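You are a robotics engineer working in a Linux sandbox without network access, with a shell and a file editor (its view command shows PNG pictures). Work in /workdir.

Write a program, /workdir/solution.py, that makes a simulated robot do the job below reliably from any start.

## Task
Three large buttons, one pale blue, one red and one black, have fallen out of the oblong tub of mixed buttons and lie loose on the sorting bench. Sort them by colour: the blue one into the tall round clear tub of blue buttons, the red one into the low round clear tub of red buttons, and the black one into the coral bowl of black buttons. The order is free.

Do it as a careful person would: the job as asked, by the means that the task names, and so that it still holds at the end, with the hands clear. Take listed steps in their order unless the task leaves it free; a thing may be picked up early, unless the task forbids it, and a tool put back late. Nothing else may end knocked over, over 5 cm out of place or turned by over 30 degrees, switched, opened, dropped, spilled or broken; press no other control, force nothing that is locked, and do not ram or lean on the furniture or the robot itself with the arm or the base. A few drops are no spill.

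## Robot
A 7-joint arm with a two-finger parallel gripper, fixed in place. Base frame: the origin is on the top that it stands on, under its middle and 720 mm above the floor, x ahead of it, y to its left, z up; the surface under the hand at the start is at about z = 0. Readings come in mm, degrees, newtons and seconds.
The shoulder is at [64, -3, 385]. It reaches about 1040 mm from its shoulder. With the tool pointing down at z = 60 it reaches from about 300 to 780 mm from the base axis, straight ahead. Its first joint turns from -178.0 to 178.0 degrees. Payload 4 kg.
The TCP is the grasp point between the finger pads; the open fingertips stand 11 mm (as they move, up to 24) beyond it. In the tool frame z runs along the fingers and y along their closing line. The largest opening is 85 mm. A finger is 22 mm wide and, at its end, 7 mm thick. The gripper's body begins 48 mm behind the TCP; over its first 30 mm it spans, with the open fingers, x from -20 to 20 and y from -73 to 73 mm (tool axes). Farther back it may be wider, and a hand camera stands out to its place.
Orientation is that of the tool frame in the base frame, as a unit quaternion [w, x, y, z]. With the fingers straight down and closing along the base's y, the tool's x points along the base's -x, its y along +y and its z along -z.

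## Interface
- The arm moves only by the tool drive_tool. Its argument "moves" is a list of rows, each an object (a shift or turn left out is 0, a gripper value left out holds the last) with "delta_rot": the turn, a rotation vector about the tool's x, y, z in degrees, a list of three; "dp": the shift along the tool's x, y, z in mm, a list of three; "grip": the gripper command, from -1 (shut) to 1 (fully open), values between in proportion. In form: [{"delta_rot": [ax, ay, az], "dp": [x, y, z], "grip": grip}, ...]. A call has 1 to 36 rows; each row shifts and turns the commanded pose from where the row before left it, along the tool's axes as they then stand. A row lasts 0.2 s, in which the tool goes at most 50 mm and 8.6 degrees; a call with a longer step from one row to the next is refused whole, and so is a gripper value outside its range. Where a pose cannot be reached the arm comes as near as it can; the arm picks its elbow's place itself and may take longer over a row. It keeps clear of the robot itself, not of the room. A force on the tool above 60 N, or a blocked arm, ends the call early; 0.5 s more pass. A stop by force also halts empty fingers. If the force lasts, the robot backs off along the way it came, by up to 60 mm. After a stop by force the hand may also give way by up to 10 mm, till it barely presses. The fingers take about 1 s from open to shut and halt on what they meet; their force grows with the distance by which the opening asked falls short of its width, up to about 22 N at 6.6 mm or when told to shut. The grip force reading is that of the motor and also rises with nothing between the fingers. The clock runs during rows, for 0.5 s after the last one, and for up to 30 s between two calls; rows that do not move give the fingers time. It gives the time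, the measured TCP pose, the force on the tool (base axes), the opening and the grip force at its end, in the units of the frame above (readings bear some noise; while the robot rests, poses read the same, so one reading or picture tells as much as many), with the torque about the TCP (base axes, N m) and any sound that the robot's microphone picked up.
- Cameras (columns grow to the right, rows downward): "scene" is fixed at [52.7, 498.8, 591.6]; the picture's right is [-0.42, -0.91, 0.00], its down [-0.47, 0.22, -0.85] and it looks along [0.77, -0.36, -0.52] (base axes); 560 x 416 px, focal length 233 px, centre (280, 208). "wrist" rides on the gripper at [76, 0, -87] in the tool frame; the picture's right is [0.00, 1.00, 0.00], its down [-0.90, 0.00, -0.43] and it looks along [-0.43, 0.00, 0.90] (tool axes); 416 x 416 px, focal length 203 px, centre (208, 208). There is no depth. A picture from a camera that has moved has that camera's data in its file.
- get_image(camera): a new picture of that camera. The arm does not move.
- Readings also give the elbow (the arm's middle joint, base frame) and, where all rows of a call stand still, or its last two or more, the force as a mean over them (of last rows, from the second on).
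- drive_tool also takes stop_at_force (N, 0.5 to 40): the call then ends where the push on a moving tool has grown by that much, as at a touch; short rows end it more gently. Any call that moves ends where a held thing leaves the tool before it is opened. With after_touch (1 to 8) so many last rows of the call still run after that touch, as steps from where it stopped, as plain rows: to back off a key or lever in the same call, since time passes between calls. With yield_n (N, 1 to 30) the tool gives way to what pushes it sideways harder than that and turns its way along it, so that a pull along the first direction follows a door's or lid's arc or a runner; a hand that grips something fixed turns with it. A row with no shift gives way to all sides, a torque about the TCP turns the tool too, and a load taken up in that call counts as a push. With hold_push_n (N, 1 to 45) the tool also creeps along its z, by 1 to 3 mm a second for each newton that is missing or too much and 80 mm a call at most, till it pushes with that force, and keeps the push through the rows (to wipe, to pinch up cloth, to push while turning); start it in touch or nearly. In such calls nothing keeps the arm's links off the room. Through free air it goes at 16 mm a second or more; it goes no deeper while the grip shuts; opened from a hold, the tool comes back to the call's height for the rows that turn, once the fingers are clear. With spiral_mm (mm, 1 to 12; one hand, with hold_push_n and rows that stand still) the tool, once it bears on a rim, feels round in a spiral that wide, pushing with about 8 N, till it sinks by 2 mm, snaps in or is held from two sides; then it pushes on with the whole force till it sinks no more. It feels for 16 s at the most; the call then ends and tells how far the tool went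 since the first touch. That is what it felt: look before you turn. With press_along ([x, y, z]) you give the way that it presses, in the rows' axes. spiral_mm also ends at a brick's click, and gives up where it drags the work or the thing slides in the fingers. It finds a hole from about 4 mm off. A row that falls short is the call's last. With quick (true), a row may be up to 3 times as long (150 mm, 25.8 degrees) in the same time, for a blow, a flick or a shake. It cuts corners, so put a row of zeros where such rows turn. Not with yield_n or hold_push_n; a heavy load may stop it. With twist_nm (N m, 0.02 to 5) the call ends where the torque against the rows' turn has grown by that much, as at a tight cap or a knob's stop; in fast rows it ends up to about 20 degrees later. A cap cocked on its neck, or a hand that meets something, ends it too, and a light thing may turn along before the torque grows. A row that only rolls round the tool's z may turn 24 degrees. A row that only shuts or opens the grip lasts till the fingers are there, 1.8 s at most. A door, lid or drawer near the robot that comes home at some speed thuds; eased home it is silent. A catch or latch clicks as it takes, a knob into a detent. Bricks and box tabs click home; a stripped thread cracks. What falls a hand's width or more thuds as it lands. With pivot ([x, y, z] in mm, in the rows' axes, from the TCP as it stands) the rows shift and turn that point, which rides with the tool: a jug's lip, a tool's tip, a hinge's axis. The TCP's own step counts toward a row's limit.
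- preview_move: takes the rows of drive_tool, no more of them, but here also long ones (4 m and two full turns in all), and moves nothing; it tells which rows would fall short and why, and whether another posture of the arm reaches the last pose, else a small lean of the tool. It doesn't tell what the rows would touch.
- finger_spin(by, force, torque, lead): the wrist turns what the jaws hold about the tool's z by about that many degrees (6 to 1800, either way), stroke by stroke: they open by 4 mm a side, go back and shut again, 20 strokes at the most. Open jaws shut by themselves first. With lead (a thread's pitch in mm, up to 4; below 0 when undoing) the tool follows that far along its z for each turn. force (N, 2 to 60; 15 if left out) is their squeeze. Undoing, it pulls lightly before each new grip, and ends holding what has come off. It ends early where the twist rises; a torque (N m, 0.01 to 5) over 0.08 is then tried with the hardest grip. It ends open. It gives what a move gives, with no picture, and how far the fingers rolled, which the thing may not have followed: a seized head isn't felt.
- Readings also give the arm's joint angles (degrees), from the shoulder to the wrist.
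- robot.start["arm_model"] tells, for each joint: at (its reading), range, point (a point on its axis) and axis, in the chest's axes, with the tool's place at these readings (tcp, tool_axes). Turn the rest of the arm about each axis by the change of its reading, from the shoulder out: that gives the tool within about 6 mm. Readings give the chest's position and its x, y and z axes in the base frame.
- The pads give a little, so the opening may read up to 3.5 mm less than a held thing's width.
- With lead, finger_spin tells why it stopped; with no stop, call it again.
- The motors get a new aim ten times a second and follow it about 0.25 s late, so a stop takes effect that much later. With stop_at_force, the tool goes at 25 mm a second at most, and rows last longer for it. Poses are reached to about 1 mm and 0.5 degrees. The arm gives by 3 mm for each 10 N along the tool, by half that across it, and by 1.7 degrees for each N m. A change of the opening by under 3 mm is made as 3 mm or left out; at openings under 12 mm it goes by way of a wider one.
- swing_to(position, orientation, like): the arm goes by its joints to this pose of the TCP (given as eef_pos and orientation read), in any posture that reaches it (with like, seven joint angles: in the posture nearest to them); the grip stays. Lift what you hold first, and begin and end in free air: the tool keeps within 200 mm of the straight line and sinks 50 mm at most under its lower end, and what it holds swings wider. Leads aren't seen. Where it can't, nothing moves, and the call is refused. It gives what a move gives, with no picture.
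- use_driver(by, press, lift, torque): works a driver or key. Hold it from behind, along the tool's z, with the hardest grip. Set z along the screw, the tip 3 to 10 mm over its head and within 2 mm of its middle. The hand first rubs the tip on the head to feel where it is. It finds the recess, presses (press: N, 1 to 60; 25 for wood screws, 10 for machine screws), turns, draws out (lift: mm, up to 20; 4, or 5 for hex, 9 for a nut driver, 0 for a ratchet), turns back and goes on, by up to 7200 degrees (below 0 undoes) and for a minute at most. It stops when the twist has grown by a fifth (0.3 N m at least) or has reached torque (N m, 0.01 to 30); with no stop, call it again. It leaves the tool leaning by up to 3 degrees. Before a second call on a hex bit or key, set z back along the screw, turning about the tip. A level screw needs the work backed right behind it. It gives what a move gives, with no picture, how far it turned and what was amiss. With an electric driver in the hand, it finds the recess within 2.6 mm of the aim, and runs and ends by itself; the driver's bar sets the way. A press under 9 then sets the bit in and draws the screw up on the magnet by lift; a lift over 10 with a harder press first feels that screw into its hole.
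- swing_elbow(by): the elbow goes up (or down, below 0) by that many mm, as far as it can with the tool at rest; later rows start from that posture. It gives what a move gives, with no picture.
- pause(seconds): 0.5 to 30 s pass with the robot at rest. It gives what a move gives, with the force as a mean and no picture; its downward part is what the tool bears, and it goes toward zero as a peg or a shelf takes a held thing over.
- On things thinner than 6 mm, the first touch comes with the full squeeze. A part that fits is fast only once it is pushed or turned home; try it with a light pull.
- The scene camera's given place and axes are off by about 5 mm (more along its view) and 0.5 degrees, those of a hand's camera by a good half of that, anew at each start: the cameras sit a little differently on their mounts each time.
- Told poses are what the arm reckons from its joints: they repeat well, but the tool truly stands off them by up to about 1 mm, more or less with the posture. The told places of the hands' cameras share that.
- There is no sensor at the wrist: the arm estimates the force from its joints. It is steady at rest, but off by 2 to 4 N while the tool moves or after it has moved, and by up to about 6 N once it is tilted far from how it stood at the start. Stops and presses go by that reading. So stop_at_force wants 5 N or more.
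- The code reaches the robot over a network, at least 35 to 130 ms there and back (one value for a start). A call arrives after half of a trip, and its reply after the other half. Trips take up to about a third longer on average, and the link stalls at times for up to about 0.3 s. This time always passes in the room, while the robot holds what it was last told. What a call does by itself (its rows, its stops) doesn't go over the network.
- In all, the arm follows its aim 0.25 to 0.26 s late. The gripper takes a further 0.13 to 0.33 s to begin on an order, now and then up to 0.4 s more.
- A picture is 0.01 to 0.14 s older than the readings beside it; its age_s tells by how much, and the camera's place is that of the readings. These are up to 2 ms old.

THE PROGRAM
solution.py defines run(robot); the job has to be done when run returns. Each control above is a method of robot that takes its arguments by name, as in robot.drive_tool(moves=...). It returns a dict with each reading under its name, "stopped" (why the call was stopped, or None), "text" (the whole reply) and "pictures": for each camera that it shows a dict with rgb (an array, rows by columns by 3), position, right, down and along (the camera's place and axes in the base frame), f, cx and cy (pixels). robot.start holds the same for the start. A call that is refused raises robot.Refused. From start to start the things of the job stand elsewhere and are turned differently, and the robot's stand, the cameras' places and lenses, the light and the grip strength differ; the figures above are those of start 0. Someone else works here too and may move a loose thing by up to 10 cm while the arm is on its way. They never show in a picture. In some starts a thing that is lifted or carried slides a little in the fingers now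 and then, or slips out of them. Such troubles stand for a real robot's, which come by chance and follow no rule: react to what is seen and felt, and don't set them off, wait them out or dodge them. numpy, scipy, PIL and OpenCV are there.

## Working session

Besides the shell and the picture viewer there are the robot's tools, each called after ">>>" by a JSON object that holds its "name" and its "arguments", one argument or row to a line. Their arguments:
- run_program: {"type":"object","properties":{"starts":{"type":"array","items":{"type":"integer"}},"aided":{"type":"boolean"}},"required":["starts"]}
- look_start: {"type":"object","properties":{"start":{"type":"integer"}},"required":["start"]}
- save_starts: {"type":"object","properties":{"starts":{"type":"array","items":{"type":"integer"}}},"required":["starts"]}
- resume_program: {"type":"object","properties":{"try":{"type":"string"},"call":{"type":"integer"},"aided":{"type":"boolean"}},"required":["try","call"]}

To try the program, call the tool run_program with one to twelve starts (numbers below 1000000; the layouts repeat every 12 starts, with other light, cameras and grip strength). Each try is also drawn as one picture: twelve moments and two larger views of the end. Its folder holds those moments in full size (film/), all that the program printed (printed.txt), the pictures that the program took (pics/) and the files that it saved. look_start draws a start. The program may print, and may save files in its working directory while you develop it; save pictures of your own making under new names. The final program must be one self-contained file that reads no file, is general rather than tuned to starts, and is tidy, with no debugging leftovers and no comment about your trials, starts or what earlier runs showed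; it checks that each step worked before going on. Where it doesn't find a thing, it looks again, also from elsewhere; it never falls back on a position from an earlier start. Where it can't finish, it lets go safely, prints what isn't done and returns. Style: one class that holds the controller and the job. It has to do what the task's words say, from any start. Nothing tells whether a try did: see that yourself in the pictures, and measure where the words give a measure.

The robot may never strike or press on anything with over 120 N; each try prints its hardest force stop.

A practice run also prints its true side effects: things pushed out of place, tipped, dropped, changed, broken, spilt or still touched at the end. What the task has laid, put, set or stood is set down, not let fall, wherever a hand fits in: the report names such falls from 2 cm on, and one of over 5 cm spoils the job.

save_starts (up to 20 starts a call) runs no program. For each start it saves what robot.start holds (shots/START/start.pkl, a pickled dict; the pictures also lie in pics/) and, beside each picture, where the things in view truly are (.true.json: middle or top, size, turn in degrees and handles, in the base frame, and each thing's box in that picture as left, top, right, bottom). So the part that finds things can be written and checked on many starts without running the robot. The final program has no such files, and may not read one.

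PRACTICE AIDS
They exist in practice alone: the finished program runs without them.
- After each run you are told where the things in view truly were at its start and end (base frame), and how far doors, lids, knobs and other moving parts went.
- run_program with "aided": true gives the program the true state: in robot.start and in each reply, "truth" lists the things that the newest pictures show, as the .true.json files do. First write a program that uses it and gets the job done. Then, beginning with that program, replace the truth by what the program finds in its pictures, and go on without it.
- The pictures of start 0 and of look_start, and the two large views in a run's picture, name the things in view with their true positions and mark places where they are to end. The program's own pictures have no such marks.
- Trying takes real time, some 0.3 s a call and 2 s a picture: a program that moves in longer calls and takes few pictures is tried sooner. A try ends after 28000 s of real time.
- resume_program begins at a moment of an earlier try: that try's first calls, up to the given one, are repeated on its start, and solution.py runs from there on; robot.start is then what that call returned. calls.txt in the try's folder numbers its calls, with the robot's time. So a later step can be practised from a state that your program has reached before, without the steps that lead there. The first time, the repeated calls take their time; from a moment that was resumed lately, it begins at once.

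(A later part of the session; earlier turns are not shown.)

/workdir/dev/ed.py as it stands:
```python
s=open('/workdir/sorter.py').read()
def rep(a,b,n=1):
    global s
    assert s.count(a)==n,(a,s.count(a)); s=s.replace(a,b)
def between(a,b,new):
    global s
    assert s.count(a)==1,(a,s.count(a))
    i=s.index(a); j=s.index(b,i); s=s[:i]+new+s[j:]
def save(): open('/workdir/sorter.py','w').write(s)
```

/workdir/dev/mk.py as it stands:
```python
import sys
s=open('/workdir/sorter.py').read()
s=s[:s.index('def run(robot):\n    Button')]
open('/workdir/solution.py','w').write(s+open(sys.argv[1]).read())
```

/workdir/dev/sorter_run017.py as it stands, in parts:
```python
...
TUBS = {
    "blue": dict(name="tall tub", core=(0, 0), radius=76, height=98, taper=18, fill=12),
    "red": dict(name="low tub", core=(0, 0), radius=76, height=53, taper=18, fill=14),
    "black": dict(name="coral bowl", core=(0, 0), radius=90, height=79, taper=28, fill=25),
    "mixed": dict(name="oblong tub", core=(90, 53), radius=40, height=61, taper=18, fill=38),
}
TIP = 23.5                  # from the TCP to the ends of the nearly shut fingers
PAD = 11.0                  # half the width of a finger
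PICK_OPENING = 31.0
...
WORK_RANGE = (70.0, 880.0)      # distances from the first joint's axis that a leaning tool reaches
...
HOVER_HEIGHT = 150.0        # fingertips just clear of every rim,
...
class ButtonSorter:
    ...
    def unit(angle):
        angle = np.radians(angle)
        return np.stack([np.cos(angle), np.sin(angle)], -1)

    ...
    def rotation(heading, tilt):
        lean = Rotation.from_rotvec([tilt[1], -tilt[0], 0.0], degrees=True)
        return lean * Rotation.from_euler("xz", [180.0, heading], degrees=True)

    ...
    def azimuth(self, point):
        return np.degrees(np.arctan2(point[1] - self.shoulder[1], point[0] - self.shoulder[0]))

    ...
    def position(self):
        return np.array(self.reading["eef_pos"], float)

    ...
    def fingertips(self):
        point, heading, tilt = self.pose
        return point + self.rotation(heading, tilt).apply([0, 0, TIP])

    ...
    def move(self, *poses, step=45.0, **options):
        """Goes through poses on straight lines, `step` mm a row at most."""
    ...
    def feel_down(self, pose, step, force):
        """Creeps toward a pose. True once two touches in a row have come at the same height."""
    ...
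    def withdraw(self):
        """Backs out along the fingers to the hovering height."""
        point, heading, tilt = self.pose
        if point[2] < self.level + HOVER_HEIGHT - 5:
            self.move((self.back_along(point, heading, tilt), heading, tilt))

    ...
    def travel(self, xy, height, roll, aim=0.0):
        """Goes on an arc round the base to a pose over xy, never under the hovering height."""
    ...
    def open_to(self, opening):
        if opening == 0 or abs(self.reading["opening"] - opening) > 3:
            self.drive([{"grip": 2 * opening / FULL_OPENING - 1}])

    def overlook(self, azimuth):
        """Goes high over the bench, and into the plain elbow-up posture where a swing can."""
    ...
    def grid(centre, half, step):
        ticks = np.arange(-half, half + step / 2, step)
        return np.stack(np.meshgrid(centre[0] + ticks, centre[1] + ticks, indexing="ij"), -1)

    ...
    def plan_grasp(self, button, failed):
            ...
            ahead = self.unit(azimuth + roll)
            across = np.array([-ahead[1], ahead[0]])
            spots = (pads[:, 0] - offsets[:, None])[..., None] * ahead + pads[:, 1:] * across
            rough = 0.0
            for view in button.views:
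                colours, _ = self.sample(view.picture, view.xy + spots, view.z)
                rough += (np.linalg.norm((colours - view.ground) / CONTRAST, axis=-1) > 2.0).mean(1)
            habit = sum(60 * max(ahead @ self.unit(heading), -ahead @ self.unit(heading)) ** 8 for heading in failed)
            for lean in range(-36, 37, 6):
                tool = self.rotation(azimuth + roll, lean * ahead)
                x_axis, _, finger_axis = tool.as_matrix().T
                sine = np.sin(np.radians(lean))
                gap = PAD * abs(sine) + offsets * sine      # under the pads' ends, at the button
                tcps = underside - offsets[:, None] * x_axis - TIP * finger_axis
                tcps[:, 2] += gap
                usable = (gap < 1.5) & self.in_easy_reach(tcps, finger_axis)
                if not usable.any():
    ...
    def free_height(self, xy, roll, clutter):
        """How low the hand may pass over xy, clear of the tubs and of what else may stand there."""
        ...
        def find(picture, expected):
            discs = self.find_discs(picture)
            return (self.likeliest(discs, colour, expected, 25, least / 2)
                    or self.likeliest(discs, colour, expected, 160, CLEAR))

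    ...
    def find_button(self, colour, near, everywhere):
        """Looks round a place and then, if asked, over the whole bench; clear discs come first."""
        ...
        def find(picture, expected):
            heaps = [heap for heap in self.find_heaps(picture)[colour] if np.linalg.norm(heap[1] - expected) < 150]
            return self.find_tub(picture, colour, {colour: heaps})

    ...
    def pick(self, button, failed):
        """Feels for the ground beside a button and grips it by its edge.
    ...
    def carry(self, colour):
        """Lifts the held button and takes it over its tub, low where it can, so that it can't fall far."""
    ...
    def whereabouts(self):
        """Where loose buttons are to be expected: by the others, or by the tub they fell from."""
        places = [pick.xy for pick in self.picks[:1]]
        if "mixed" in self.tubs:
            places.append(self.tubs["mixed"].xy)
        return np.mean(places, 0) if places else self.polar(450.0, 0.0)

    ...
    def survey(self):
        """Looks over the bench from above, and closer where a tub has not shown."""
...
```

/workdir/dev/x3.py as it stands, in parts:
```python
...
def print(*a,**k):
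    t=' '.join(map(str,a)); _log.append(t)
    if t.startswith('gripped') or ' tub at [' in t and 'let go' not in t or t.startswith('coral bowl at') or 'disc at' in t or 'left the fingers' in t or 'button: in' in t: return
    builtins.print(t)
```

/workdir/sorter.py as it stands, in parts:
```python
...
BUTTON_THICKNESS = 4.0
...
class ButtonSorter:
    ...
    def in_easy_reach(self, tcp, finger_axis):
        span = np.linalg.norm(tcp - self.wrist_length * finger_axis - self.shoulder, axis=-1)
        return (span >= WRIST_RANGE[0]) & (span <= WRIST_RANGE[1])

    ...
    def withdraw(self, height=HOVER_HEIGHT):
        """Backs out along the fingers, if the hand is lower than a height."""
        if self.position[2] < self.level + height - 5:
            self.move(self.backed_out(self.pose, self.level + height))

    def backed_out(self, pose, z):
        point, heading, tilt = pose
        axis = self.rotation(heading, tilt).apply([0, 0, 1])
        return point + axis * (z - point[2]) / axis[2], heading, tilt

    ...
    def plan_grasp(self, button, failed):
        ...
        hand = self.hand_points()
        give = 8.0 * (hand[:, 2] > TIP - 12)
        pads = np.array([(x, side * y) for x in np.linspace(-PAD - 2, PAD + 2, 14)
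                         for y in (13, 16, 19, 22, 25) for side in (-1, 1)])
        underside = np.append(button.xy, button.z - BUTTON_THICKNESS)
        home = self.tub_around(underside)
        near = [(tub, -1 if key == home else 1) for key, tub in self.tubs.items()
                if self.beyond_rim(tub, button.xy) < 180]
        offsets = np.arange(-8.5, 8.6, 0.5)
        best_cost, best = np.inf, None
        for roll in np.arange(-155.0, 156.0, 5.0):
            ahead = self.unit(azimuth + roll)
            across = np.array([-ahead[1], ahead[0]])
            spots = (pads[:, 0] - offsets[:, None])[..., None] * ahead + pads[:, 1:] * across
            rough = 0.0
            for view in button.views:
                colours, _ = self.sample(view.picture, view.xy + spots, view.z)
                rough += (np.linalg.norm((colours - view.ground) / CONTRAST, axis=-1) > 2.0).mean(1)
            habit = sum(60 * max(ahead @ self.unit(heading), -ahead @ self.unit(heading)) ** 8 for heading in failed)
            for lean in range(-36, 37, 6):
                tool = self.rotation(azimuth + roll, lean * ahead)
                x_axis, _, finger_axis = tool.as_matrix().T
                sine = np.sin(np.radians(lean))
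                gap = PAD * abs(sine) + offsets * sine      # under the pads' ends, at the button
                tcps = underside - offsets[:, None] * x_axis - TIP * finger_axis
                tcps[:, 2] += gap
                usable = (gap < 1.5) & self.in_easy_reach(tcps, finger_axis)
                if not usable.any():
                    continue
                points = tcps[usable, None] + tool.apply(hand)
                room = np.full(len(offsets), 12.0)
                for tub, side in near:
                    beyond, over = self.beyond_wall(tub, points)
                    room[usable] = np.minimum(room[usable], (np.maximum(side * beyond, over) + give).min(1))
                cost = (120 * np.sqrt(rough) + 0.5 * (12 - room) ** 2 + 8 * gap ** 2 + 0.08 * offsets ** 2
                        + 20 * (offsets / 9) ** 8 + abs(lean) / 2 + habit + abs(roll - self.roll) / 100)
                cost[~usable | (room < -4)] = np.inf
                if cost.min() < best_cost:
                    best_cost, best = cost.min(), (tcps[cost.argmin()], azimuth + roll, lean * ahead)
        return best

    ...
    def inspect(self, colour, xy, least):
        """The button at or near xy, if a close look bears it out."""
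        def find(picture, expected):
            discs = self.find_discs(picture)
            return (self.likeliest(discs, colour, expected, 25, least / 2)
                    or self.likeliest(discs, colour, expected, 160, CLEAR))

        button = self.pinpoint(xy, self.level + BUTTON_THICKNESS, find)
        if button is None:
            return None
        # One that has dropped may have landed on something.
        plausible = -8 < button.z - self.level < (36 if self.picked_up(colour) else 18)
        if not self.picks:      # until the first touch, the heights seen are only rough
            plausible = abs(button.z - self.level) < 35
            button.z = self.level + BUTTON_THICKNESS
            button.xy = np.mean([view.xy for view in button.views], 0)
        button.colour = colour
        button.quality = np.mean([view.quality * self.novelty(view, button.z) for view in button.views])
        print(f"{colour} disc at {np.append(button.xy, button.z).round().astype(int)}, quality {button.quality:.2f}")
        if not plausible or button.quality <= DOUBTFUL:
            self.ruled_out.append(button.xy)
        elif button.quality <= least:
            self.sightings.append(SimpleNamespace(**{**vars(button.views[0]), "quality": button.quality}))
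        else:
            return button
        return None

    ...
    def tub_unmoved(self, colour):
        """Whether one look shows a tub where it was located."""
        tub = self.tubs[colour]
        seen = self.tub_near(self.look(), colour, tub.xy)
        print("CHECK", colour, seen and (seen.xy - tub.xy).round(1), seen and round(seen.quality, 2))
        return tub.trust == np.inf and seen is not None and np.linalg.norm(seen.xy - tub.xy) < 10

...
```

```bash
cd /workdir && cat > dev/x7.py <<'EOF'
class X(ButtonSorter):
    def drive(s,rows,**o):
        ok=super().drive(rows,**o); t=s.reading['text']
        print('  >',len(rows),o,s.position.round(),np.round(s.reading['joint angles']),np.round(s.reading['wrist_force']),s.reading['opening'],t[:t.find('time_s')][:300].replace('\n',' '))
        return ok
    def run(s):
        s.tubs={k:SimpleNamespace(**TUBS[k],xy=np.array(p,float),angle=-137.,z=TUBS[k]['height']+4) for k,p in dict(blue=(677,28),red=(581,-91),black=(462,-194),mixed=(453,30)).items()}
        s.picks=[SimpleNamespace(colour='red',xy=np.zeros(2),ground=0.)]
        print('at',s.pose,'roll',s.roll,np.round(s.reading['joint angles']),s.reading['elbow'],s.reading['wrist_force'],s.reading['text'][:300])
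        s.robot.get_image(camera='scene'); s.robot.get_image(camera='wrist')
        print('free',s.free_height(s.fingertips[:2], s.roll, 0.0))
        s.withdraw(s.free_height(s.fingertips[:2], s.roll, 0.0))
        s.robot.get_image(camera='scene'); s.robot.get_image(camera='wrist')
        print('at',s.pose,'roll',s.roll,s.reading['elbow'])
def run(robot): X(robot).run()
EOF
python3 dev/mk.py dev/x7.py
```

```text
(no output)
```

>>> {"name": "resume_program", "arguments": {
  "try": "018_start34",
  "call": 97
}}

```text
start 34: the program crashed; ended at 183 s after 0 calls; force stops 0; side effects: mix red is still touched; picture: runs/019_start34/film.png
truly, at the start (base frame, mm): extra large blue button middle [509.0, 371.0, 2.0], turned -37.0 degrees; tall clear tub middle [677.0, 28.0, 53.0], turned -135.0 degrees; extra large red button middle [379.0, 235.0, 2.0], turned -9.0 degrees; low clear tub middle [581.0, -91.0, 30.0], turned -135.0 degrees; extra large black button middle [465.0, 233.0, 2.0], turned 92.0 degrees; coral bowl middle [462.0, -194.0, 43.0], turned -135.0 degrees; peach lid middle [651.0, 238.0, 12.0], turned -135.0 degrees; oblong clear tub middle [453.0, 30.0, 34.0], turned -137.0 degrees
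truly, at the end (base frame, mm): tall clear tub middle [677.0, 28.0, 53.0], turned -135.0 degrees; extra large red button middle [163.0, -1.0, 2.0], turned -31.0 degrees; low clear tub middle [581.0, -91.0, 30.0], turned -135.0 degrees; coral bowl middle [462.0, -194.0, 43.0], turned -135.0 degrees; oblong clear tub middle [453.0, 30.0, 34.0], turned -137.0 degrees; transfer sheet middle [212.0, -381.0, 8.0], its own corners [[155.0, -199.0, 4.0], [100.0, -535.0, 10.0], [270.0, -563.0, 7.0], [325.0, -226.0, 4.0]], 100% lying open; yellow note middle [307.0, -361.0, 6.0], its own corners [[291.0, -325.0, 5.0], [271.0, -377.0, 8.0], [323.0, -397.0, 9.0], [343.0, -345.0, 7.0]], 100% lying open; large catalogue cover middle [82.0, -380.0, 8.0], turned to -0.0 degrees (shut 0.0, open 178.0); apron flyer middle [105.0, -389.0, 9.0], its own corners [[70.0, -197.0, 9.0], [-84.0, -338.0, 8.0], [140.0, -581.0, 9.0], [293.0, -440.0, 8.0]], 100% lying open; track suit flyer middle [107.0, -404.0, 9.0], its own corners [[66.0, -214.0, 9.0], [-82.0, -360.0, 9.0], [149.0, -595.0, 9.0], [297.0, -449.0, 9.0]], 100% lying open
truly, parts that move: large catalogue cover turns from 0 (shut) to 178 (open) degrees: -0 at the start, -0 to -0 on the way, -0 at the end; spiral notebook cover turns from 0 (shut) to 178 (open) degrees: -0 at the start, -0 to -0 on the way, -0 at the end
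Traceback (most recent call last):
  File "solution.py", line 979, in run
    def run(robot): X(robot).run()
                    ~^^^^^^^
  File "solution.py", line 61, in __init__
    camera = robot.start["pictures"]["wrist"]["position"]
             ~~~~~~~~~~~~~~~~~~~~~~~^^^^^^^^^
KeyError: 'wrist'
```

```bash
cd /workdir && sed -i "s/^def run(robot): X(robot).run()/def run(robot):\n    robot.start['pictures']=robot.get_image(camera='wrist')['pictures']; X(robot).run()/" dev/x7.py && python3 dev/mk.py dev/x7.py && tail -4 solution.py
```

```text
        s.robot.get_image(camera='scene'); s.robot.get_image(camera='wrist')
        print('at',s.pose,'roll',s.roll,s.reading['elbow'])
def run(robot):
    robot.start['pictures']=robot.get_image(camera='wrist')['pictures']; X(robot).run()
```

>>> {"name": "resume_program", "arguments": {
  "try": "018_start34",
  "call": 97
}}

```text
start 34: the program ran to its end; ended at 184 s after 6 calls; force stops 0; side effects: none; picture: runs/020_start34/film.png
truly, at the start (base frame, mm): extra large blue button middle [509.0, 371.0, 2.0], turned -37.0 degrees; tall clear tub middle [677.0, 28.0, 53.0], turned -135.0 degrees; extra large red button middle [379.0, 235.0, 2.0], turned -9.0 degrees; low clear tub middle [581.0, -91.0, 30.0], turned -135.0 degrees; extra large black button middle [465.0, 233.0, 2.0], turned 92.0 degrees; coral bowl middle [462.0, -194.0, 43.0], turned -135.0 degrees; peach lid middle [651.0, 238.0, 12.0], turned -135.0 degrees; oblong clear tub middle [453.0, 30.0, 34.0], turned -137.0 degrees
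truly, at the end (base frame, mm): tall clear tub middle [677.0, 28.0, 53.0], turned -135.0 degrees; extra large red button middle [154.0, 5.0, 2.0], turned -77.0 degrees; low clear tub middle [581.0, -91.0, 30.0], turned -135.0 degrees; coral bowl middle [462.0, -194.0, 43.0], turned -135.0 degrees; oblong transfer offcut middle [264.0, -161.0, 5.0], its own corners [[271.0, -132.0, 4.0], [236.0, -170.0, 4.0], [256.0, -190.0, 4.0], [292.0, -152.0, 4.0]], 100% lying open; cut-out transfer middle [292.0, -166.0, 5.0], its own corners [[290.0, -129.0, 4.0], [256.0, -164.0, 6.0], [306.0, -188.0, 4.0], [314.0, -179.0, 4.0]], 100% lying open; oblong clear tub middle [453.0, 30.0, 34.0], turned -137.0 degrees; transfer sheet middle [212.0, -381.0, 8.0], its own corners [[155.0, -199.0, 4.0], [100.0, -535.0, 10.0], [270.0, -563.0, 7.0], [325.0, -226.0, 4.0]], 100% lying open; yellow note middle [307.0, -361.0, 6.0], its own corners [[291.0, -325.0, 5.0], [271.0, -377.0, 8.0], [323.0, -397.0, 9.0], [343.0, -345.0, 7.0]], 100% lying open; large catalogue cover middle [82.0, -380.0, 8.0], turned to -0.0 degrees (shut 0.0, open 178.0); apron flyer middle [105.0, -389.0, 9.0], its own corners [[70.0, -197.0, 9.0], [-84.0, -338.0, 8.0], [140.0, -581.0, 9.0], [293.0, -440.0, 8.0]], 100% lying open; track suit flyer middle [107.0, -404.0, 9.0], its own corners [[66.0, -214.0, 9.0], [-82.0, -360.0, 9.0], [149.0, -595.0, 9.0], [297.0, -449.0, 9.0]], 100% lying open
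truly, parts that move: large catalogue cover turns from 0 (shut) to 178 (open) degrees: -0 at the start, -0 to -0 on the way, -0 at the end
at (array([166.8,   2.7,  26.4]), np.float64(-125.64919076252967), array([-17.5227939 , -24.50333712])) roll -127.15098328488902 [ 45.  64.  16. 144. -64.   5. -95.] [331.2, 265.0, 568.0] [0.4, -0.1, 3.4] time_s: 183.1
eef_pos: [166.8, 2.7, 26.4]
orientation: [-0.231, -0.441, 0.859, -0.119]
wrist_force: [0.4, -0.1, 3.4]
mean force: [0.25, -0.11, 2.89]
moment: [0.19, 0.03, 0.03]
opening: 19.6
gripper_force: 34.5
joint angles: [45.3, 64.0, 15.5, 143.8, -64.2, 4.6, -95.1]
elbow: [331.2, 265.0, 568.0]
jo
free 60.0
  > 1 {} [178.  18.  58.] [  57.   59.   30.  143.  -53.   19. -104.] [-1.  0.  2.] 0.0 
at (array([178.1,  17.9,  57.9]), np.float64(-125.54366567161686), array([-17.50080613, -24.25690729])) roll -134.20960733176497 [264.1, 298.9, 599.0]
```

```bash
cd /workdir && cat > solution.py <<'EOF'
def run(robot):
    print(robot.start['text'][:900])
    robot.get_image(camera='scene'); robot.get_image(camera='wrist')
EOF
```

```text
(no output)
```

>>> {"name": "resume_program", "arguments": {
  "try": "018_start34",
  "call": 99
}}

```text
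start 34: the program ran to its end; ended at 186 s after 2 calls; force stops 1, the hardest at 60 N; side effects: none; picture: runs/021_start34/film.png
truly, at the start (base frame, mm): extra large blue button middle [509.0, 371.0, 2.0], turned -37.0 degrees; tall clear tub middle [677.0, 28.0, 53.0], turned -135.0 degrees; extra large red button middle [379.0, 235.0, 2.0], turned -9.0 degrees; low clear tub middle [581.0, -91.0, 30.0], turned -135.0 degrees; extra large black button middle [465.0, 233.0, 2.0], turned 92.0 degrees; coral bowl middle [462.0, -194.0, 43.0], turned -135.0 degrees; peach lid middle [651.0, 238.0, 12.0], turned -135.0 degrees; oblong clear tub middle [453.0, 30.0, 34.0], turned -137.0 degrees
truly, at the end (base frame, mm): tall clear tub middle [677.0, 28.0, 53.0], turned -135.0 degrees; extra large red button middle [153.0, -4.0, 2.0], turned -36.0 degrees; low clear tub middle [581.0, -91.0, 30.0], turned -135.0 degrees; coral bowl middle [462.0, -194.0, 43.0], turned -135.0 degrees; oblong transfer offcut middle [264.0, -161.0, 5.0], its own corners [[271.0, -132.0, 4.0], [236.0, -170.0, 4.0], [256.0, -190.0, 4.0], [292.0, -152.0, 4.0]], 100% lying open; oblong clear tub middle [453.0, 30.0, 34.0], turned -137.0 degrees; cut-out transfer middle [292.0, -166.0, 5.0], its own corners [[290.0, -129.0, 4.0], [256.0, -164.0, 6.0], [306.0, -188.0, 4.0], [314.0, -179.0, 4.0]], 100% lying open; pointed transfer offcut middle [266.0, -210.0, 4.0], its own corners [[262.0, -192.0, 4.0], [262.0, -192.0, 4.0], [265.0, -226.0, 4.0], [281.0, -214.0, 4.0]], 100% lying open
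truly, parts that move: large catalogue cover turns from 0 (shut) to 178 (open) degrees: -0 at the start, -0 to -0 on the way, -0 at the end
time_s: 185.4
eef_pos: [208.2, 60.3, 147.8]
orientation: [-0.229, -0.442, 0.859, -0.118]
wrist_force: [-0.7, -2.4, 1.0]
moment: [0.32, -0.18, -0.11]
opening: 0.0
gripper_force: 28.1
joint angles: [75.5, 47.3, 54.3, 135.3, -30.3, 46.3, -120.9]
elbow: [146.1, 301.1, 666.9]
joints allow a turn about the tool's z of: [120.0, -360.0]
chest position: [0.0, -0.1, 384.8]
chest axes: [[1.0, 0.0, 0.0], [0.0, 1.0, 0.0], [0.0, 0.0, 1.0]]
stops so far: 1, the hardest at 60 N
```

>>> {"name": "resume_program", "arguments": {
  "try": "018_start34",
  "call": 98
}}

```text
start 34: the program ran to its end; ended at 184 s after 2 calls; force stops 1, the hardest at 60 N; side effects: mix red is still touched; picture: runs/022_start34/film.png
truly, at the start (base frame, mm): extra large blue button middle [509.0, 371.0, 2.0], turned -37.0 degrees; tall clear tub middle [677.0, 28.0, 53.0], turned -135.0 degrees; extra large red button middle [379.0, 235.0, 2.0], turned -9.0 degrees; low clear tub middle [581.0, -91.0, 30.0], turned -135.0 degrees; extra large black button middle [465.0, 233.0, 2.0], turned 92.0 degrees; coral bowl middle [462.0, -194.0, 43.0], turned -135.0 degrees; peach lid middle [651.0, 238.0, 12.0], turned -135.0 degrees; oblong clear tub middle [453.0, 30.0, 34.0], turned -137.0 degrees
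truly, at the end (base frame, mm): tall clear tub middle [677.0, 28.0, 53.0], turned -135.0 degrees; extra large red button middle [153.0, -4.0, 2.0], turned -36.0 degrees; low clear tub middle [581.0, -91.0, 30.0], turned -135.0 degrees; coral bowl middle [462.0, -194.0, 43.0], turned -135.0 degrees; oblong clear tub middle [453.0, 30.0, 34.0], turned -137.0 degrees; transfer sheet middle [212.0, -381.0, 8.0], its own corners [[155.0, -199.0, 4.0], [100.0, -535.0, 10.0], [270.0, -563.0, 7.0], [325.0, -226.0, 4.0]], 100% lying open; yellow note middle [307.0, -361.0, 6.0], its own corners [[291.0, -325.0, 5.0], [271.0, -377.0, 8.0], [323.0, -397.0, 9.0], [343.0, -345.0, 7.0]], 100% lying open; large catalogue cover middle [82.0, -380.0, 8.0], turned to -0.0 degrees (shut 0.0, open 178.0); apron flyer middle [105.0, -389.0, 9.0], its own corners [[70.0, -197.0, 9.0], [-84.0, -338.0, 8.0], [140.0, -581.0, 9.0], [293.0, -440.0, 8.0]], 100% lying open; track suit flyer middle [107.0, -404.0, 9.0], its own corners [[66.0, -214.0, 9.0], [-82.0, -360.0, 9.0], [149.0, -595.0, 9.0], [297.0, -449.0, 9.0]], 100% lying open
truly, parts that move: large catalogue cover turns from 0 (shut) to 178 (open) degrees: -0 at the start, -0 to -0 on the way, -0 at the end
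time_s: 183.8
eef_pos: [167.0, 2.6, 27.9]
orientation: [-0.232, -0.442, 0.859, -0.117]
wrist_force: [1.2, 0.7, 4.0]
moment: [0.08, 0.06, -0.03]
opening: 0.0
gripper_force: 28.1
joint angles: [45.4, 63.7, 16.0, 143.9, -63.9, 5.1, -95.0]
elbow: [330.1, 265.1, 569.9]
joints allow a turn about the tool's z of: [70.0, -250.0]
chest position: [0.0, -0.1, 384.8]
chest axes: [[1.0, 0.0, 0.0], [0.0, 1.0, 0.0], [0.0, 0.0, 1.0]]
stops so far: 1, the hardest at 60 N
stopped in row 1: the force on the tool passed its limit at 60 N (the readings are from after the stop); the commanded pose is now the measured one
```

```bash
cd /workdir/dev && cat > e26.py <<'EOF'
from ed import *
rep('''        """Backs out along the fingers, if the hand is lower than a height."""
        if self.position[2] < self.level + height - 5:
            self.move(self.backed_out(self.pose, self.level + height))
''','''        """Backs out along the fingers, gently at first, if the hand is lower than a height."""
        start, end = self.position[2], self.level + height
        if start < end - 5:
            stages = [start + rise for rise in (1, 3, 6, 10, 16, 25, 40) if start + rise < end]
            self.move(*(self.backed_out(self.pose, z) for z in (*stages, end)), step=25.0)
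''')
rep('''        print("CHECK", colour, seen and (seen.xy - tub.xy).round(1), seen and round(seen.quality, 2))
''','')
save()
EOF
python3 e26.py && cd .. && cat > dev/x7.py <<'EOF'
class X(ButtonSorter):
    def drive(s,rows,**o):
        ok=super().drive(rows,**o); t=s.reading['text']
        print('  >',len(rows),o,s.position.round(),np.round(s.reading['joint angles']),np.round(s.reading['wrist_force']),s.reading['opening'],(s.reading['stopped'] or '')[:60])
        return ok
    def map_clutter(s,step=5.0):
        xy=s.grid(s.shoulder, WORK_RANGE[1], step)[::2,::2]
        return xy,np.zeros(xy.shape[:2])
    def run(s):
        s.tubs={k:SimpleNamespace(**TUBS[k],xy=np.array(p,float),angle=-137.,z=TUBS[k]['height']+4) for k,p in dict(blue=(677,28),red=(581,-91),black=(462,-194),mixed=(453,30)).items()}
        s.picks=[SimpleNamespace(colour='red',xy=np.zeros(2),ground=0.)]
        s.carry('red')
def run(robot):
    robot.start['pictures']=robot.get_image(camera='wrist')['pictures']; X(robot).run()
EOF
python3 dev/mk.py dev/x7.py
```

```text
(no output)
```

>>> {"name": "resume_program", "arguments": {
  "try": "018_start34",
  "call": 97
}}

```text
start 34: the program ran to its end; ended at 186 s after 3 calls; force stops 0; side effects: none; picture: runs/023_start34/film.png
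truly, at the start (base frame, mm): extra large blue button middle [509.0, 371.0, 2.0], turned -37.0 degrees; tall clear tub middle [677.0, 28.0, 53.0], turned -135.0 degrees; extra large red button middle [379.0, 235.0, 2.0], turned -9.0 degrees; low clear tub middle [581.0, -91.0, 30.0], turned -135.0 degrees; extra large black button middle [465.0, 233.0, 2.0], turned 92.0 degrees; coral bowl middle [462.0, -194.0, 43.0], turned -135.0 degrees; peach lid middle [651.0, 238.0, 12.0], turned -135.0 degrees; oblong clear tub middle [453.0, 30.0, 34.0], turned -137.0 degrees
truly, at the end (base frame, mm): tall clear tub middle [677.0, 28.0, 53.0], turned -135.0 degrees; extra large red button middle [171.0, -2.0, 2.0], turned 175.0 degrees; low clear tub middle [581.0, -91.0, 30.0], turned -135.0 degrees; coral bowl middle [462.0, -194.0, 43.0], turned -135.0 degrees; oblong clear tub middle [453.0, 30.0, 34.0], turned -137.0 degrees; transfer sheet middle [212.0, -381.0, 8.0], its own corners [[155.0, -199.0, 4.0], [100.0, -535.0, 10.0], [270.0, -563.0, 7.0], [325.0, -226.0, 4.0]], 100% lying open; yellow note middle [307.0, -361.0, 6.0], its own corners [[291.0, -325.0, 5.0], [271.0, -377.0, 8.0], [323.0, -397.0, 9.0], [343.0, -345.0, 7.0]], 100% lying open; large catalogue cover middle [82.0, -380.0, 8.0], turned to -0.0 degrees (shut 0.0, open 178.0); apron flyer middle [105.0, -389.0, 9.0], its own corners [[70.0, -197.0, 9.0], [-84.0, -338.0, 8.0], [140.0, -581.0, 9.0], [293.0, -440.0, 8.0]], 100% lying open; track suit flyer middle [107.0, -404.0, 9.0], its own corners [[66.0, -214.0, 9.0], [-82.0, -360.0, 9.0], [149.0, -595.0, 9.0], [297.0, -449.0, 9.0]], 100% lying open
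truly, parts that move: large catalogue cover turns from 0 (shut) to 178 (open) degrees: -0 at the start, -0 to -0 on the way, -0 at the end
  > 7 {} [178.  18.  59.] [  58.   59.   32.  143.  -54.   21. -102.] [ 0. -1. -1.] 18.8 
  > 43 {} [180.  15.  60.] [ 42.  55.  25. 145. -58.  16. -90.] [-1.  0.  2.] 0.0 stopped in row 2: the held thing left the tool; the commande
```

```bash
cd /workdir && cat > dev/x8.py <<'EOF'
class X(ButtonSorter):
    def run(s):
        global LEANS
        s.survey()
        near=s.whereabouts()
        for lean in (0,30,-30,18,30,-30,-24,36):
            LEANS=[lean]
            b=s.find_button('red',near,True)
            if b is None: print('none'); return
            near=b.xy
            if not s.pick(b,[]): continue
            tcp,h,t=s.picks[-1].pose
            off=s.rotation(h,t).inv().apply(np.append(b.xy,b.z-4)-tcp)
            log=[s.reading['opening']]
            s.withdraw(60); log.append(s.reading['opening'])
            p=s.pose
            for d in ((0,0),(60,60),(-20,80),(0,0)):
                if not s.holding: break
                s.move((p[0]+[*d,0],p[1]+d[1]/2,np.zeros(2)),step=30.); log.append(s.reading['opening'])
            if s.holding:
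                s.move(p); log.append(s.reading['opening'])
                s.move((tcp-[0,0,20],h,t),step=3.5,stop_at_force=6); s.open_to(PICK_OPENING)
            print('LEAN',lean,'off',off.round(1),log)
            s.withdraw(); s.sightings=[b.views[0]]; s.ruled_out=[]
def run(robot): X(robot).run()
EOF
python3 dev/mk.py dev/x8.py && sed -i 's/for lean in range(-36, 37, 6):/for lean in LEANS:/' solution.py && grep -c LEANS solution.py
```

```text
3
```

>>> {"name": "run_program", "arguments": {
  "starts": [0],
  "aided": true
}}

```text
start 0: the program ran to its end; ended at 264 s after 138 calls; force stops 0; side effects: none; picture: runs/024_start0/film.png
truly, at the start (base frame, mm): extra large blue button middle [537.0, 401.0, 2.0], turned -155.0 degrees; tall clear tub middle [607.0, 28.0, 53.0], turned -135.0 degrees; extra large red button middle [332.0, 233.0, 2.0], turned -135.0 degrees; low clear tub middle [510.0, -91.0, 30.0], turned -135.0 degrees; extra large black button middle [399.0, 228.0, 2.0], turned -37.0 degrees; coral bowl middle [391.0, -194.0, 43.0], turned -135.0 degrees
truly, at the end (base frame, mm): extra large blue button middle [537.0, 401.0, 2.0], turned -155.0 degrees; tall clear tub middle [607.0, 28.0, 53.0], turned -135.0 degrees; extra large red button middle [342.0, 226.0, 2.0], turned -139.0 degrees; extra large black button middle [399.0, 228.0, 2.0], turned -37.0 degrees; oblong clear tub middle [382.0, 30.0, 34.0], turned -137.0 degrees; peach lid middle [580.0, 238.0, 12.0], turned -135.0 degrees; yellow paper scrap middle [542.0, 126.0, 4.0], its own corners [[538.0, 135.0, 4.0], [535.0, 120.0, 4.0], [546.0, 117.0, 4.0], [550.0, 131.0, 4.0]], 100% lying open; yellow paper scrap middle [558.0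, 90.0, 4.0], its own corners [[562.0, 98.0, 4.0], [549.0, 92.0, 4.0], [554.0, 81.0, 4.0], [567.0, 87.0, 4.0]], 100% lying open; purple rubber band middle [687.0, 205.0, 6.0], its own corners [[677.0, 213.0, 7.0], [678.0, 196.0, 7.0], [696.0, 194.0, 7.0], [694.0, 218.0, 6.0]], 100% lying open
truly, parts that move: spiral notebook cover turns from 0 (shut) to 178 (open) degrees: -0 at the start, -0 to -0 on the way, -0 at the end
tall tub at [608.  31.]
low tub at [511. -91.]
oblong tub at [384.  33.]
coral bowl at [ 394. -194.]
red disc at [332 234   4], quality 0.92
gripped on ground at -0.1, opening 20.0
LEAN 0 off [ 0.  -0.  23.5] [20.0, 20.0, 20.0, 20.0, 20.0, 20.0, 20.0]
red disc at [332 234   4], quality 0.93
gripped on ground at 0.0, opening 19.6
LEAN 30 off [-8.7 -0.  24.8] [19.6, 19.6, 19.6, 19.6, 19.6, 19.6, 19.6]
red disc at [327 239   3], quality 0.97
the grip found no button (opening 0.0)
red disc at [333 234   4], quality 0.94
gripped on ground at -0.0, opening 20.0
LEAN 18 off [-7.8  0.  24.5] [20.0, 20.0, 20.0, 19.6, 19.6, 19.6, 19.6]
red disc at [330 235   3], quality 0.95
gripped on ground at -0.3, opening 19.6
LEAN 30 off [-8.7  0.  24.8] [19.6, 19.6, 19.6, 19.6, 19.6, 19.6, 19.6]
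red disc at [335 229   4], quality 0.96
gripped on ground at -0.1, opening 20.0
LEAN -30 off [ 8.8  0.  24.8] [20.0, 20.0, 19.6, 19.6, 19.6, 19.6, 19.6]
red disc at [342 233   3], quality 0.91
gripped on ground at 0.1, opening 19.6
LEAN -24 off [ 8.5  0.  24.6] [19.6, 0.0]
red disc at [338 230   4], quality 0.92
gripped on ground at 0.1, opening 19.6
LEAN 36 off [-9.4 -0.  24.7] [19.6, 0.0]
```

```bash
cd /workdir && cat > dev/x9.py <<'EOF'
class X(ButtonSorter):
    def truth(s):
        r=s.robot.get_image(camera='wrist')
        for t in r['truth']:
            if 'red button' in str(t.get('name',t)): return t
    def run(s):
        s.picks=[SimpleNamespace(colour='red',xy=np.zeros(2),ground=0.)]
        s.overlook(38.); t=s.truth(); print(t)
        xy=np.array(t['middle'][:2],float)
        s.travel(xy,HOVER_HEIGHT,90.); s.open_to(PICK_OPENING)
        for lean,offs in ((30,(5,6.5,8,9.5,11,12.5)),(-30,(5,6.5,8,9.5,11,12.5)),(30,(7,8.5,10,11.5)),(-30,(7,8.5,10,11.5))):
            for off in offs:
                s.travel(xy,HOVER_HEIGHT,90.)
                t=s.truth()
                if t is None: print('lost'); return
                new=np.array(t['middle'][:2],float); h=s.azimuth(new)+90.; ahead=s.unit(h)
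                print('      moved',((new-xy)@ahead).round(1)); xy=new
                tool=s.rotation(h,lean*ahead); xa,_,fa=tool.as_matrix().T
                o=-off*np.sign(lean); sine=np.sin(np.radians(lean))
                tcp=np.append(xy,0)-o*xa-TIP*fa; tcp[2]+=PAD*abs(sine)+o*sine
                pose=(tcp,h,lean*ahead); over=(tcp+[0,0,6],h,lean*ahead)
                s.move(s.backed_out(over,120.)); s.move(over,step=20.)
                s.feel_down((tcp-[0,0,20],h,lean*ahead),1.8,6); err=s.position-tcp
                s.open_to(0); log=[s.reading['opening']]
                if s.holding:
                    s.withdraw(45); log.append(s.reading['opening'])
                if s.holding:
                    p=s.pose; s.move((p[0]+[0,0,5],h,np.zeros(2)),p); log.append(s.reading['opening'])
                if s.holding: s.move((tcp-[0,0,20],h,lean*ahead),step=3.5,stop_at_force=6)
                s.open_to(PICK_OPENING)
                print('LEAN',lean,'off',off,'err',(err[:2]@ahead).round(1),err[2].round(1),log,end='')
def run(robot): X(robot).run()
EOF
python3 dev/mk.py dev/x9.py
```

```text
(no output)
```

>>> {"name": "run_program", "arguments": {
  "starts": [0],
  "aided": true
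}}

```text
start 0: the program crashed; ended at 7 s after 2 calls; force stops 0; side effects: none; picture: runs/025_start0/film.png
truly, at the start (base frame, mm): extra large blue button middle [537.0, 401.0, 2.0], turned -155.0 degrees; tall clear tub middle [607.0, 28.0, 53.0], turned -135.0 degrees; extra large red button middle [332.0, 233.0, 2.0], turned -135.0 degrees; low clear tub middle [510.0, -91.0, 30.0], turned -135.0 degrees; extra large black button middle [399.0, 228.0, 2.0], turned -37.0 degrees; coral bowl middle [391.0, -194.0, 43.0], turned -135.0 degrees
truly, at the end (base frame, mm): extra large blue button middle [537.0, 401.0, 2.0], turned -155.0 degrees; tall clear tub middle [607.0, 28.0, 53.0], turned -135.0 degrees; extra large red button middle [332.0, 233.0, 2.0], turned -135.0 degrees; low clear tub middle [510.0, -91.0, 30.0], turned -135.0 degrees; extra large black button middle [399.0, 228.0, 2.0], turned -37.0 degrees; coral bowl middle [391.0, -194.0, 43.0], turned -135.0 degrees; peach lid middle [580.0, 238.0, 12.0], turned -135.0 degrees; yellow paper scrap middle [542.0, 126.0, 4.0], its own corners [[538.0, 135.0, 4.0], [535.0, 120.0, 4.0], [546.0, 117.0, 4.0], [550.0, 131.0, 4.0]], 100% lying open; yellow paper scrap middle [558.0, 90.0, 4.0], its own corners [[562.0, 98.0, 4.0], [549.0, 92.0, 4.0], [554.0, 81.0, 4.0], [567.0, 87.0, 4.0]], 100% lying open; oblong clear tub middle [382.0, 30.0, 34.0], turned -137.0 degrees; purple rubber band middle [687.0, 205.0, 6.0], its own corners [[677.0, 213.0, 7.0], [678.0, 196.0, 7.0], [696.0, 194.0, 7.0], [694.0, 218.0, 6.0]], 100% lying open
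{'name': 'extra large red button', 'centre': [332.0, 233.0, 2.0], 'size': [20.0, 20.0, 4.0], 'yaw': -135.0, 'tilt': 0, 'foot_top_z': [0.0, 4.0]}
Traceback (most recent call last):
  File "solution.py", line 997, in run
    def run(robot): X(robot).run()
                    ~~~~~~~~~~~~^^
  File "solution.py", line 974, in run
    xy=np.array(t['middle'][:2],float)
                ~^^^^^^^^^^
KeyError: 'middle'
```

```bash
cd /workdir && sed -i "s/t\['middle'\]/t['centre']/g" dev/x9.py && python3 dev/mk.py dev/x9.py
```

```text
(no output)
```

>>> {"name": "run_program", "arguments": {
  "starts": [0],
  "aided": true
}}

```text
start 0: the program ran to its end; ended at 397 s after 239 calls; force stops 0; side effects: none; picture: runs/026_start0/film.png
truly, at the start (base frame, mm): extra large blue button middle [537.0, 401.0, 2.0], turned -155.0 degrees; tall clear tub middle [607.0, 28.0, 53.0], turned -135.0 degrees; extra large red button middle [332.0, 233.0, 2.0], turned -135.0 degrees; low clear tub middle [510.0, -91.0, 30.0], turned -135.0 degrees; extra large black button middle [399.0, 228.0, 2.0], turned -37.0 degrees; coral bowl middle [391.0, -194.0, 43.0], turned -135.0 degrees
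truly, at the end (base frame, mm): extra large blue button middle [537.0, 401.0, 2.0], turned -155.0 degrees; tall clear tub middle [607.0, 28.0, 53.0], turned -135.0 degrees; extra large red button middle [319.0, 243.0, 2.0], turned 106.0 degrees; low clear tub middle [510.0, -91.0, 30.0], turned -135.0 degrees; extra large black button middle [399.0, 228.0, 2.0], turned -37.0 degrees; coral bowl middle [391.0, -194.0, 43.0], turned -135.0 degrees; oblong clear tub middle [382.0, 30.0, 34.0], turned -137.0 degrees; peach lid middle [580.0, 238.0, 12.0], turned -135.0 degrees; black ink brochure middle [719.0, 152.0, 5.0], its own corners [[697.0, 296.0, 4.0], [573.0, 142.0, 4.0], [741.0, 8.0, 5.0], [865.0, 162.0, 5.0]], 100% lying open; cut-out transfer middle [221.0, -166.0, 5.0], its own corners [[220.0, -129.0, 4.0], [185.0, -164.0, 6.0], [235.0, -188.0, 4.0], [244.0, -179.0, 4.0]], 100% lying open; oblong transfer offcut middle [193.0, -161.0, 5.0], its own corners [[201.0, -132.0, 4.0], [165.0, -170.0, 4.0], [186.0, -190.0, 4.0], [221.0, -152.0, 4.0]], 100% lying open
{'name': 'extra large red button', 'centre': [332.0, 233.0, 2.0], 'size': [20.0, 20.0, 4.0], 'yaw': -135.0, 'tilt': 0, 'foot_top_z': [0.0, 4.0]}
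      moved 0.0
LEAN 30 off 5 err -0.0 0.0 [0.0]      moved 4.2
LEAN 30 off 6.5 err -0.1 0.1 [19.6, 19.2, 19.2]      moved -6.3
LEAN 30 off 8 err -0.7 0.0 [19.6, 19.6, 19.6]      moved -4.2
LEAN 30 off 9.5 err 0.3 -0.1 [19.6, 19.6, 19.6]      moved -5.6
LEAN 30 off 11 err -0.7 0.0 [19.6, 19.6, 19.6]      moved -5.0
LEAN 30 off 12.5 err 0.1 -0.2 [19.6, 19.6, 19.6]      moved -6.6
LEAN -30 off 5 err 0.1 0.0 [19.2, 19.2, 19.2]      moved 6.2
LEAN -30 off 6.5 err 0.1 -0.2 [19.2, 19.2, 19.2]      moved 6.4
LEAN -30 off 8 err 0.7 0.0 [19.2, 19.2, 19.2]      moved 4.2
LEAN -30 off 9.5 err 0.3 -0.1 [19.6, 19.6, 19.6]      moved 5.6
LEAN -30 off 11 err 0.8 -0.1 [20.0, 19.6, 19.6]      moved 5.0
LEAN -30 off 12.5 err 0.4 -0.1 [19.6, 19.6, 19.6]      moved 5.7
LEAN 30 off 7 err -0.3 0.1 [19.2, 19.2, 0.0]      moved 2.1
LEAN 30 off 8.5 err 0.2 -0.2 [20.0, 20.0, 20.0]      moved -6.4
LEAN 30 off 10 err -1.0 -0.1 [20.0, 20.0, 20.0]      moved -4.2
LEAN 30 off 11.5 err 0.1 -0.1 [19.6, 19.6, 19.6]      moved -6.5
LEAN -30 off 7 err 0.7 0.0 [19.2, 19.2, 19.2]      moved 5.0
LEAN -30 off 8.5 err 0.1 -0.2 [19.6, 19.6, 19.6]      moved 5.6
LEAN -30 off 10 err 0.7 -0.3 [20.0, 20.0, 20.0]      moved 4.9
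LEAN -30 off 11.5 err 0.8 -0.1 [20.0, 20.0, 20.0]
```

```bash
cd /workdir && python3 - <<'EOF'
import glob,re,collections
st=collections.defaultdict(lambda:[0,0])
for f in sorted(glob.glob('runs/*/printed.txt')):
    t=open(f).read()
    sol=open(f.replace('printed.txt','solution.py')).read()
    if 'class X' in sol: continue
    L=t.splitlines(); out=[]
    for i,l in enumerate(L):
        m=re.search(r'gripped on ground at (\S+), opening (\S+)',l)
        if m:
            nxt=[x for x in L[i+1:i+4] if 'let go' in x or 'left the' in x]
            if not nxt: continue
            slip='left the' in nxt[0]
            o=float(m.group(2)); st[round(o*2.5)/2.5][slip]+=1
            col=L[i-1].split()[0][:3]
            out.append(f"{col}{o}{'!' if slip else ''}")
    if out: print(f.split('/')[1],' '.join(out))
for k in sorted(st): print(k,st[k])
EOF
```

```text
007_start0 blu19.2 red20.0 bla19.6
008_start1 blu19.6! red19.6 bla19.2
008_start10 blu19.1! blu19.5! red19.1! red19.1! bla19.9!
008_start11 blu19.6 red20.0! bla20.0
008_start2 blu19.7 red20.0 bla19.7
008_start3 blu19.6 red20.0 bla19.6! bla19.6
008_start4 blu19.5 red20.1! red20.1 bla19.5!
008_start5 blu19.2 red19.2 bla19.6
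008_start6 blu20.0 red20.0 bla20.0
008_start7 blu19.5 red19.5 bla19.9! bla19.1
008_start8 blu20.0 red19.6 bla19.6
008_start9 blu19.2 red19.6 bla20.0
017_start10 blu19.1 red19.1! red19.5! bla19.9
017_start28 blu19.6 red19.3! red20.0 bla19.6
017_start30 blu19.9 red19.9 bla19.9
017_start34 blu19.2! blu19.2! blu19.6 red19.2! red20.0! red18.8! bla20.0
017_start35 blu19.6 red20.0! red19.6 bla20.0
017_start4 blu19.5! blu19.5! red20.1 bla19.5
018_start10 blu19.1! blu19.1! red19.1! red19.5! bla19.9
018_start34 blu19.2! blu20.0 red19.2! red19.2! red19.6! red19.6! red19.6 bla20.0
18.8 [0, 1]
19.2 [7, 14]
19.6 [21, 10]
20.0 [21, 6]
```

```bash
cd /workdir && cat > dev/x10.py <<'EOF'
class X(ButtonSorter):
    def truth(s):
        r=s.robot.get_image(camera='wrist')
        for t in r['truth']:
            if 'red button' in t['name']: return t
    def run(s):
        s.picks=[SimpleNamespace(colour='red',xy=np.zeros(2),ground=0.)]
        s.overlook(38.); t=s.truth()
        xy=np.array(t['centre'][:2],float); Z=np.zeros(2)
        s.travel(xy,HOVER_HEIGHT,90.); s.open_to(PICK_OPENING); h0=s.pose[1]
        for dh,up in [(d,0) for d in range(0,50,5)]+[(0,u) for u in (0.7,1.4,2.1,2.8)]:
            h=h0+dh
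            s.move((np.append(xy,70.),h,Z)); t=s.truth()
            if t is None: print('lost'); return
            xy=np.array(t['centre'][:2],float); tcp=np.append(xy,TIP)
            s.move((tcp+[0,0,6],h,Z),step=20.)
            s.feel_down((tcp-[0,0,20],h,Z),1.8,6); z=s.position[2]
            if up: s.move((s.position+[0,0,up],h,Z))
            z2=s.position[2]; f=s.reading['wrist_force'][2]
            s.open_to(0); o=s.reading['opening']; f2=s.reading['wrist_force'][2]; z3=s.position[2]
            s.open_to(PICK_OPENING)
            print('rel yaw',round((t['yaw']-h)%90),'up',up,'z',z,z2,z3,'F',f,f2,'opening',o)
def run(robot): X(robot).run()
EOF
python3 dev/mk.py dev/x10.py
```

```text
(no output)
```

>>> {"name": "run_program", "arguments": {
  "starts": [0],
  "aided": true
}}

```text
start 0: the program ran to its end; ended at 132 s after 106 calls; force stops 0; side effects: mix red is still touched; picture: runs/027_start0/film.png
truly, at the start (base frame, mm): extra large blue button middle [537.0, 401.0, 2.0], turned -155.0 degrees; tall clear tub middle [607.0, 28.0, 53.0], turned -135.0 degrees; extra large red button middle [332.0, 233.0, 2.0], turned -135.0 degrees; low clear tub middle [510.0, -91.0, 30.0], turned -135.0 degrees; extra large black button middle [399.0, 228.0, 2.0], turned -37.0 degrees; coral bowl middle [391.0, -194.0, 43.0], turned -135.0 degrees
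truly, at the end (base frame, mm): extra large blue button middle [537.0, 401.0, 2.0], turned -155.0 degrees; tall clear tub middle [607.0, 28.0, 53.0], turned -135.0 degrees; extra large red button middle [326.0, 228.0, 3.0], turned -134.0 degrees; low clear tub middle [510.0, -91.0, 30.0], turned -135.0 degrees; coral bowl middle [391.0, -194.0, 43.0], turned -135.0 degrees; oblong clear tub middle [382.0, 30.0, 34.0], turned -137.0 degrees; peach lid middle [580.0, 238.0, 12.0], turned -135.0 degrees; black ink brochure middle [719.0, 152.0, 5.0], its own corners [[697.0, 296.0, 4.0], [573.0, 142.0, 4.0], [741.0, 8.0, 5.0], [865.0, 162.0, 5.0]], 100% lying open; cut-out transfer middle [221.0, -166.0, 5.0], its own corners [[220.0, -129.0, 4.0], [185.0, -164.0, 6.0], [235.0, -188.0, 4.0], [244.0, -179.0, 4.0]], 100% lying open; oblong transfer offcut middle [193.0, -161.0, 5.0], its own corners [[201.0, -132.0, 4.0], [165.0, -170.0, 4.0], [186.0, -190.0, 4.0], [221.0, -152.0, 4.0]], 100% lying open
rel yaw 5 up 0 z 23.5 23.5 24.1 F 3.0 3.2 opening 20.0
rel yaw 90 up 0 z 23.5 23.5 24.0 F 0.6 1.9 opening 20.0
rel yaw 85 up 0 z 23.5 23.5 24.1 F 2.0 2.5 opening 20.0
rel yaw 80 up 0 z 23.3 23.3 24.1 F 2.9 4.5 opening 19.6
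rel yaw 75 up 0 z 23.5 23.5 24.3 F 2.8 2.6 opening 19.2
rel yaw 70 up 0 z 23.7 23.7 24.1 F 1.3 2.3 opening 19.6
rel yaw 66 up 0 z 23.6 23.6 24.2 F 0.6 1.6 opening 20.0
rel yaw 61 up 0 z 23.5 23.5 24.1 F 1.8 3.7 opening 20.0
rel yaw 56 up 0 z 23.6 23.6 24.3 F 2.2 3.3 opening 20.0
rel yaw 50 up 0 z 23.5 23.5 24.0 F 2.1 3.8 opening 19.6
rel yaw 5 up 0.7 z 23.5 23.5 24.6 F 0.2 0.3 opening 20.0
rel yaw 5 up 1.4 z 23.6 24.5 24.5 F -0.1 0.2 opening 20.0
rel yaw 5 up 2.1 z 23.3 25.6 27.3 F 0.7 4.7 opening 0.0
rel yaw 5 up 2.8 z 23.5 26.5 27.5 F -0.5 3.6 opening 0.0
```

```bash
cd /workdir/dev && cat > e27.py <<'EOF'
from ed import *
rep("offsets = np.arange(-8.5, 8.6, 0.5)","offsets = np.arange(-10.5, 10.6, 0.5)")
rep('''                tcps = underside - offsets[:, None] * x_axis - TIP * finger_axis
''','''                aside = offsets + BUTTON_THICKNESS * np.tan(np.radians(lean))   # off their middle, at its top
                tcps = underside - offsets[:, None] * x_axis - TIP * finger_axis
''')
rep("usable = (gap < 1.5) & self.in_easy_reach(tcps, finger_axis)","usable = (gap < 1.3) & (np.abs(aside) <= 8.5) & self.in_easy_reach(tcps, finger_axis)")
rep('''8 * gap ** 2 + 0.08 * offsets ** 2
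                        + 20 * (offsets / 9) ** 8 + abs(lean) / 2 + habit''','''8 * gap ** 2 + 0.08 * aside ** 2
                        + 20 * (aside / 9) ** 8 + abs(lean) + habit''')
rep('''            if button is None:
                return None if over_tub else "it was not found"
''','''            if button is None and over_tub:
                print(f"it fell over the {TUBS[colour]['name']} and lies nowhere round it")
                return None
            if button is None:
                return "it was not found"
''')
save()
EOF
python3 e27.py && cd .. && cp sorter.py solution.py && cp sorter.py dev/sorter_v3.py && grep -n "CHECK\|LEANS" solution.py; python3 -c "import solution" && echo ok
```

```text
ok
```

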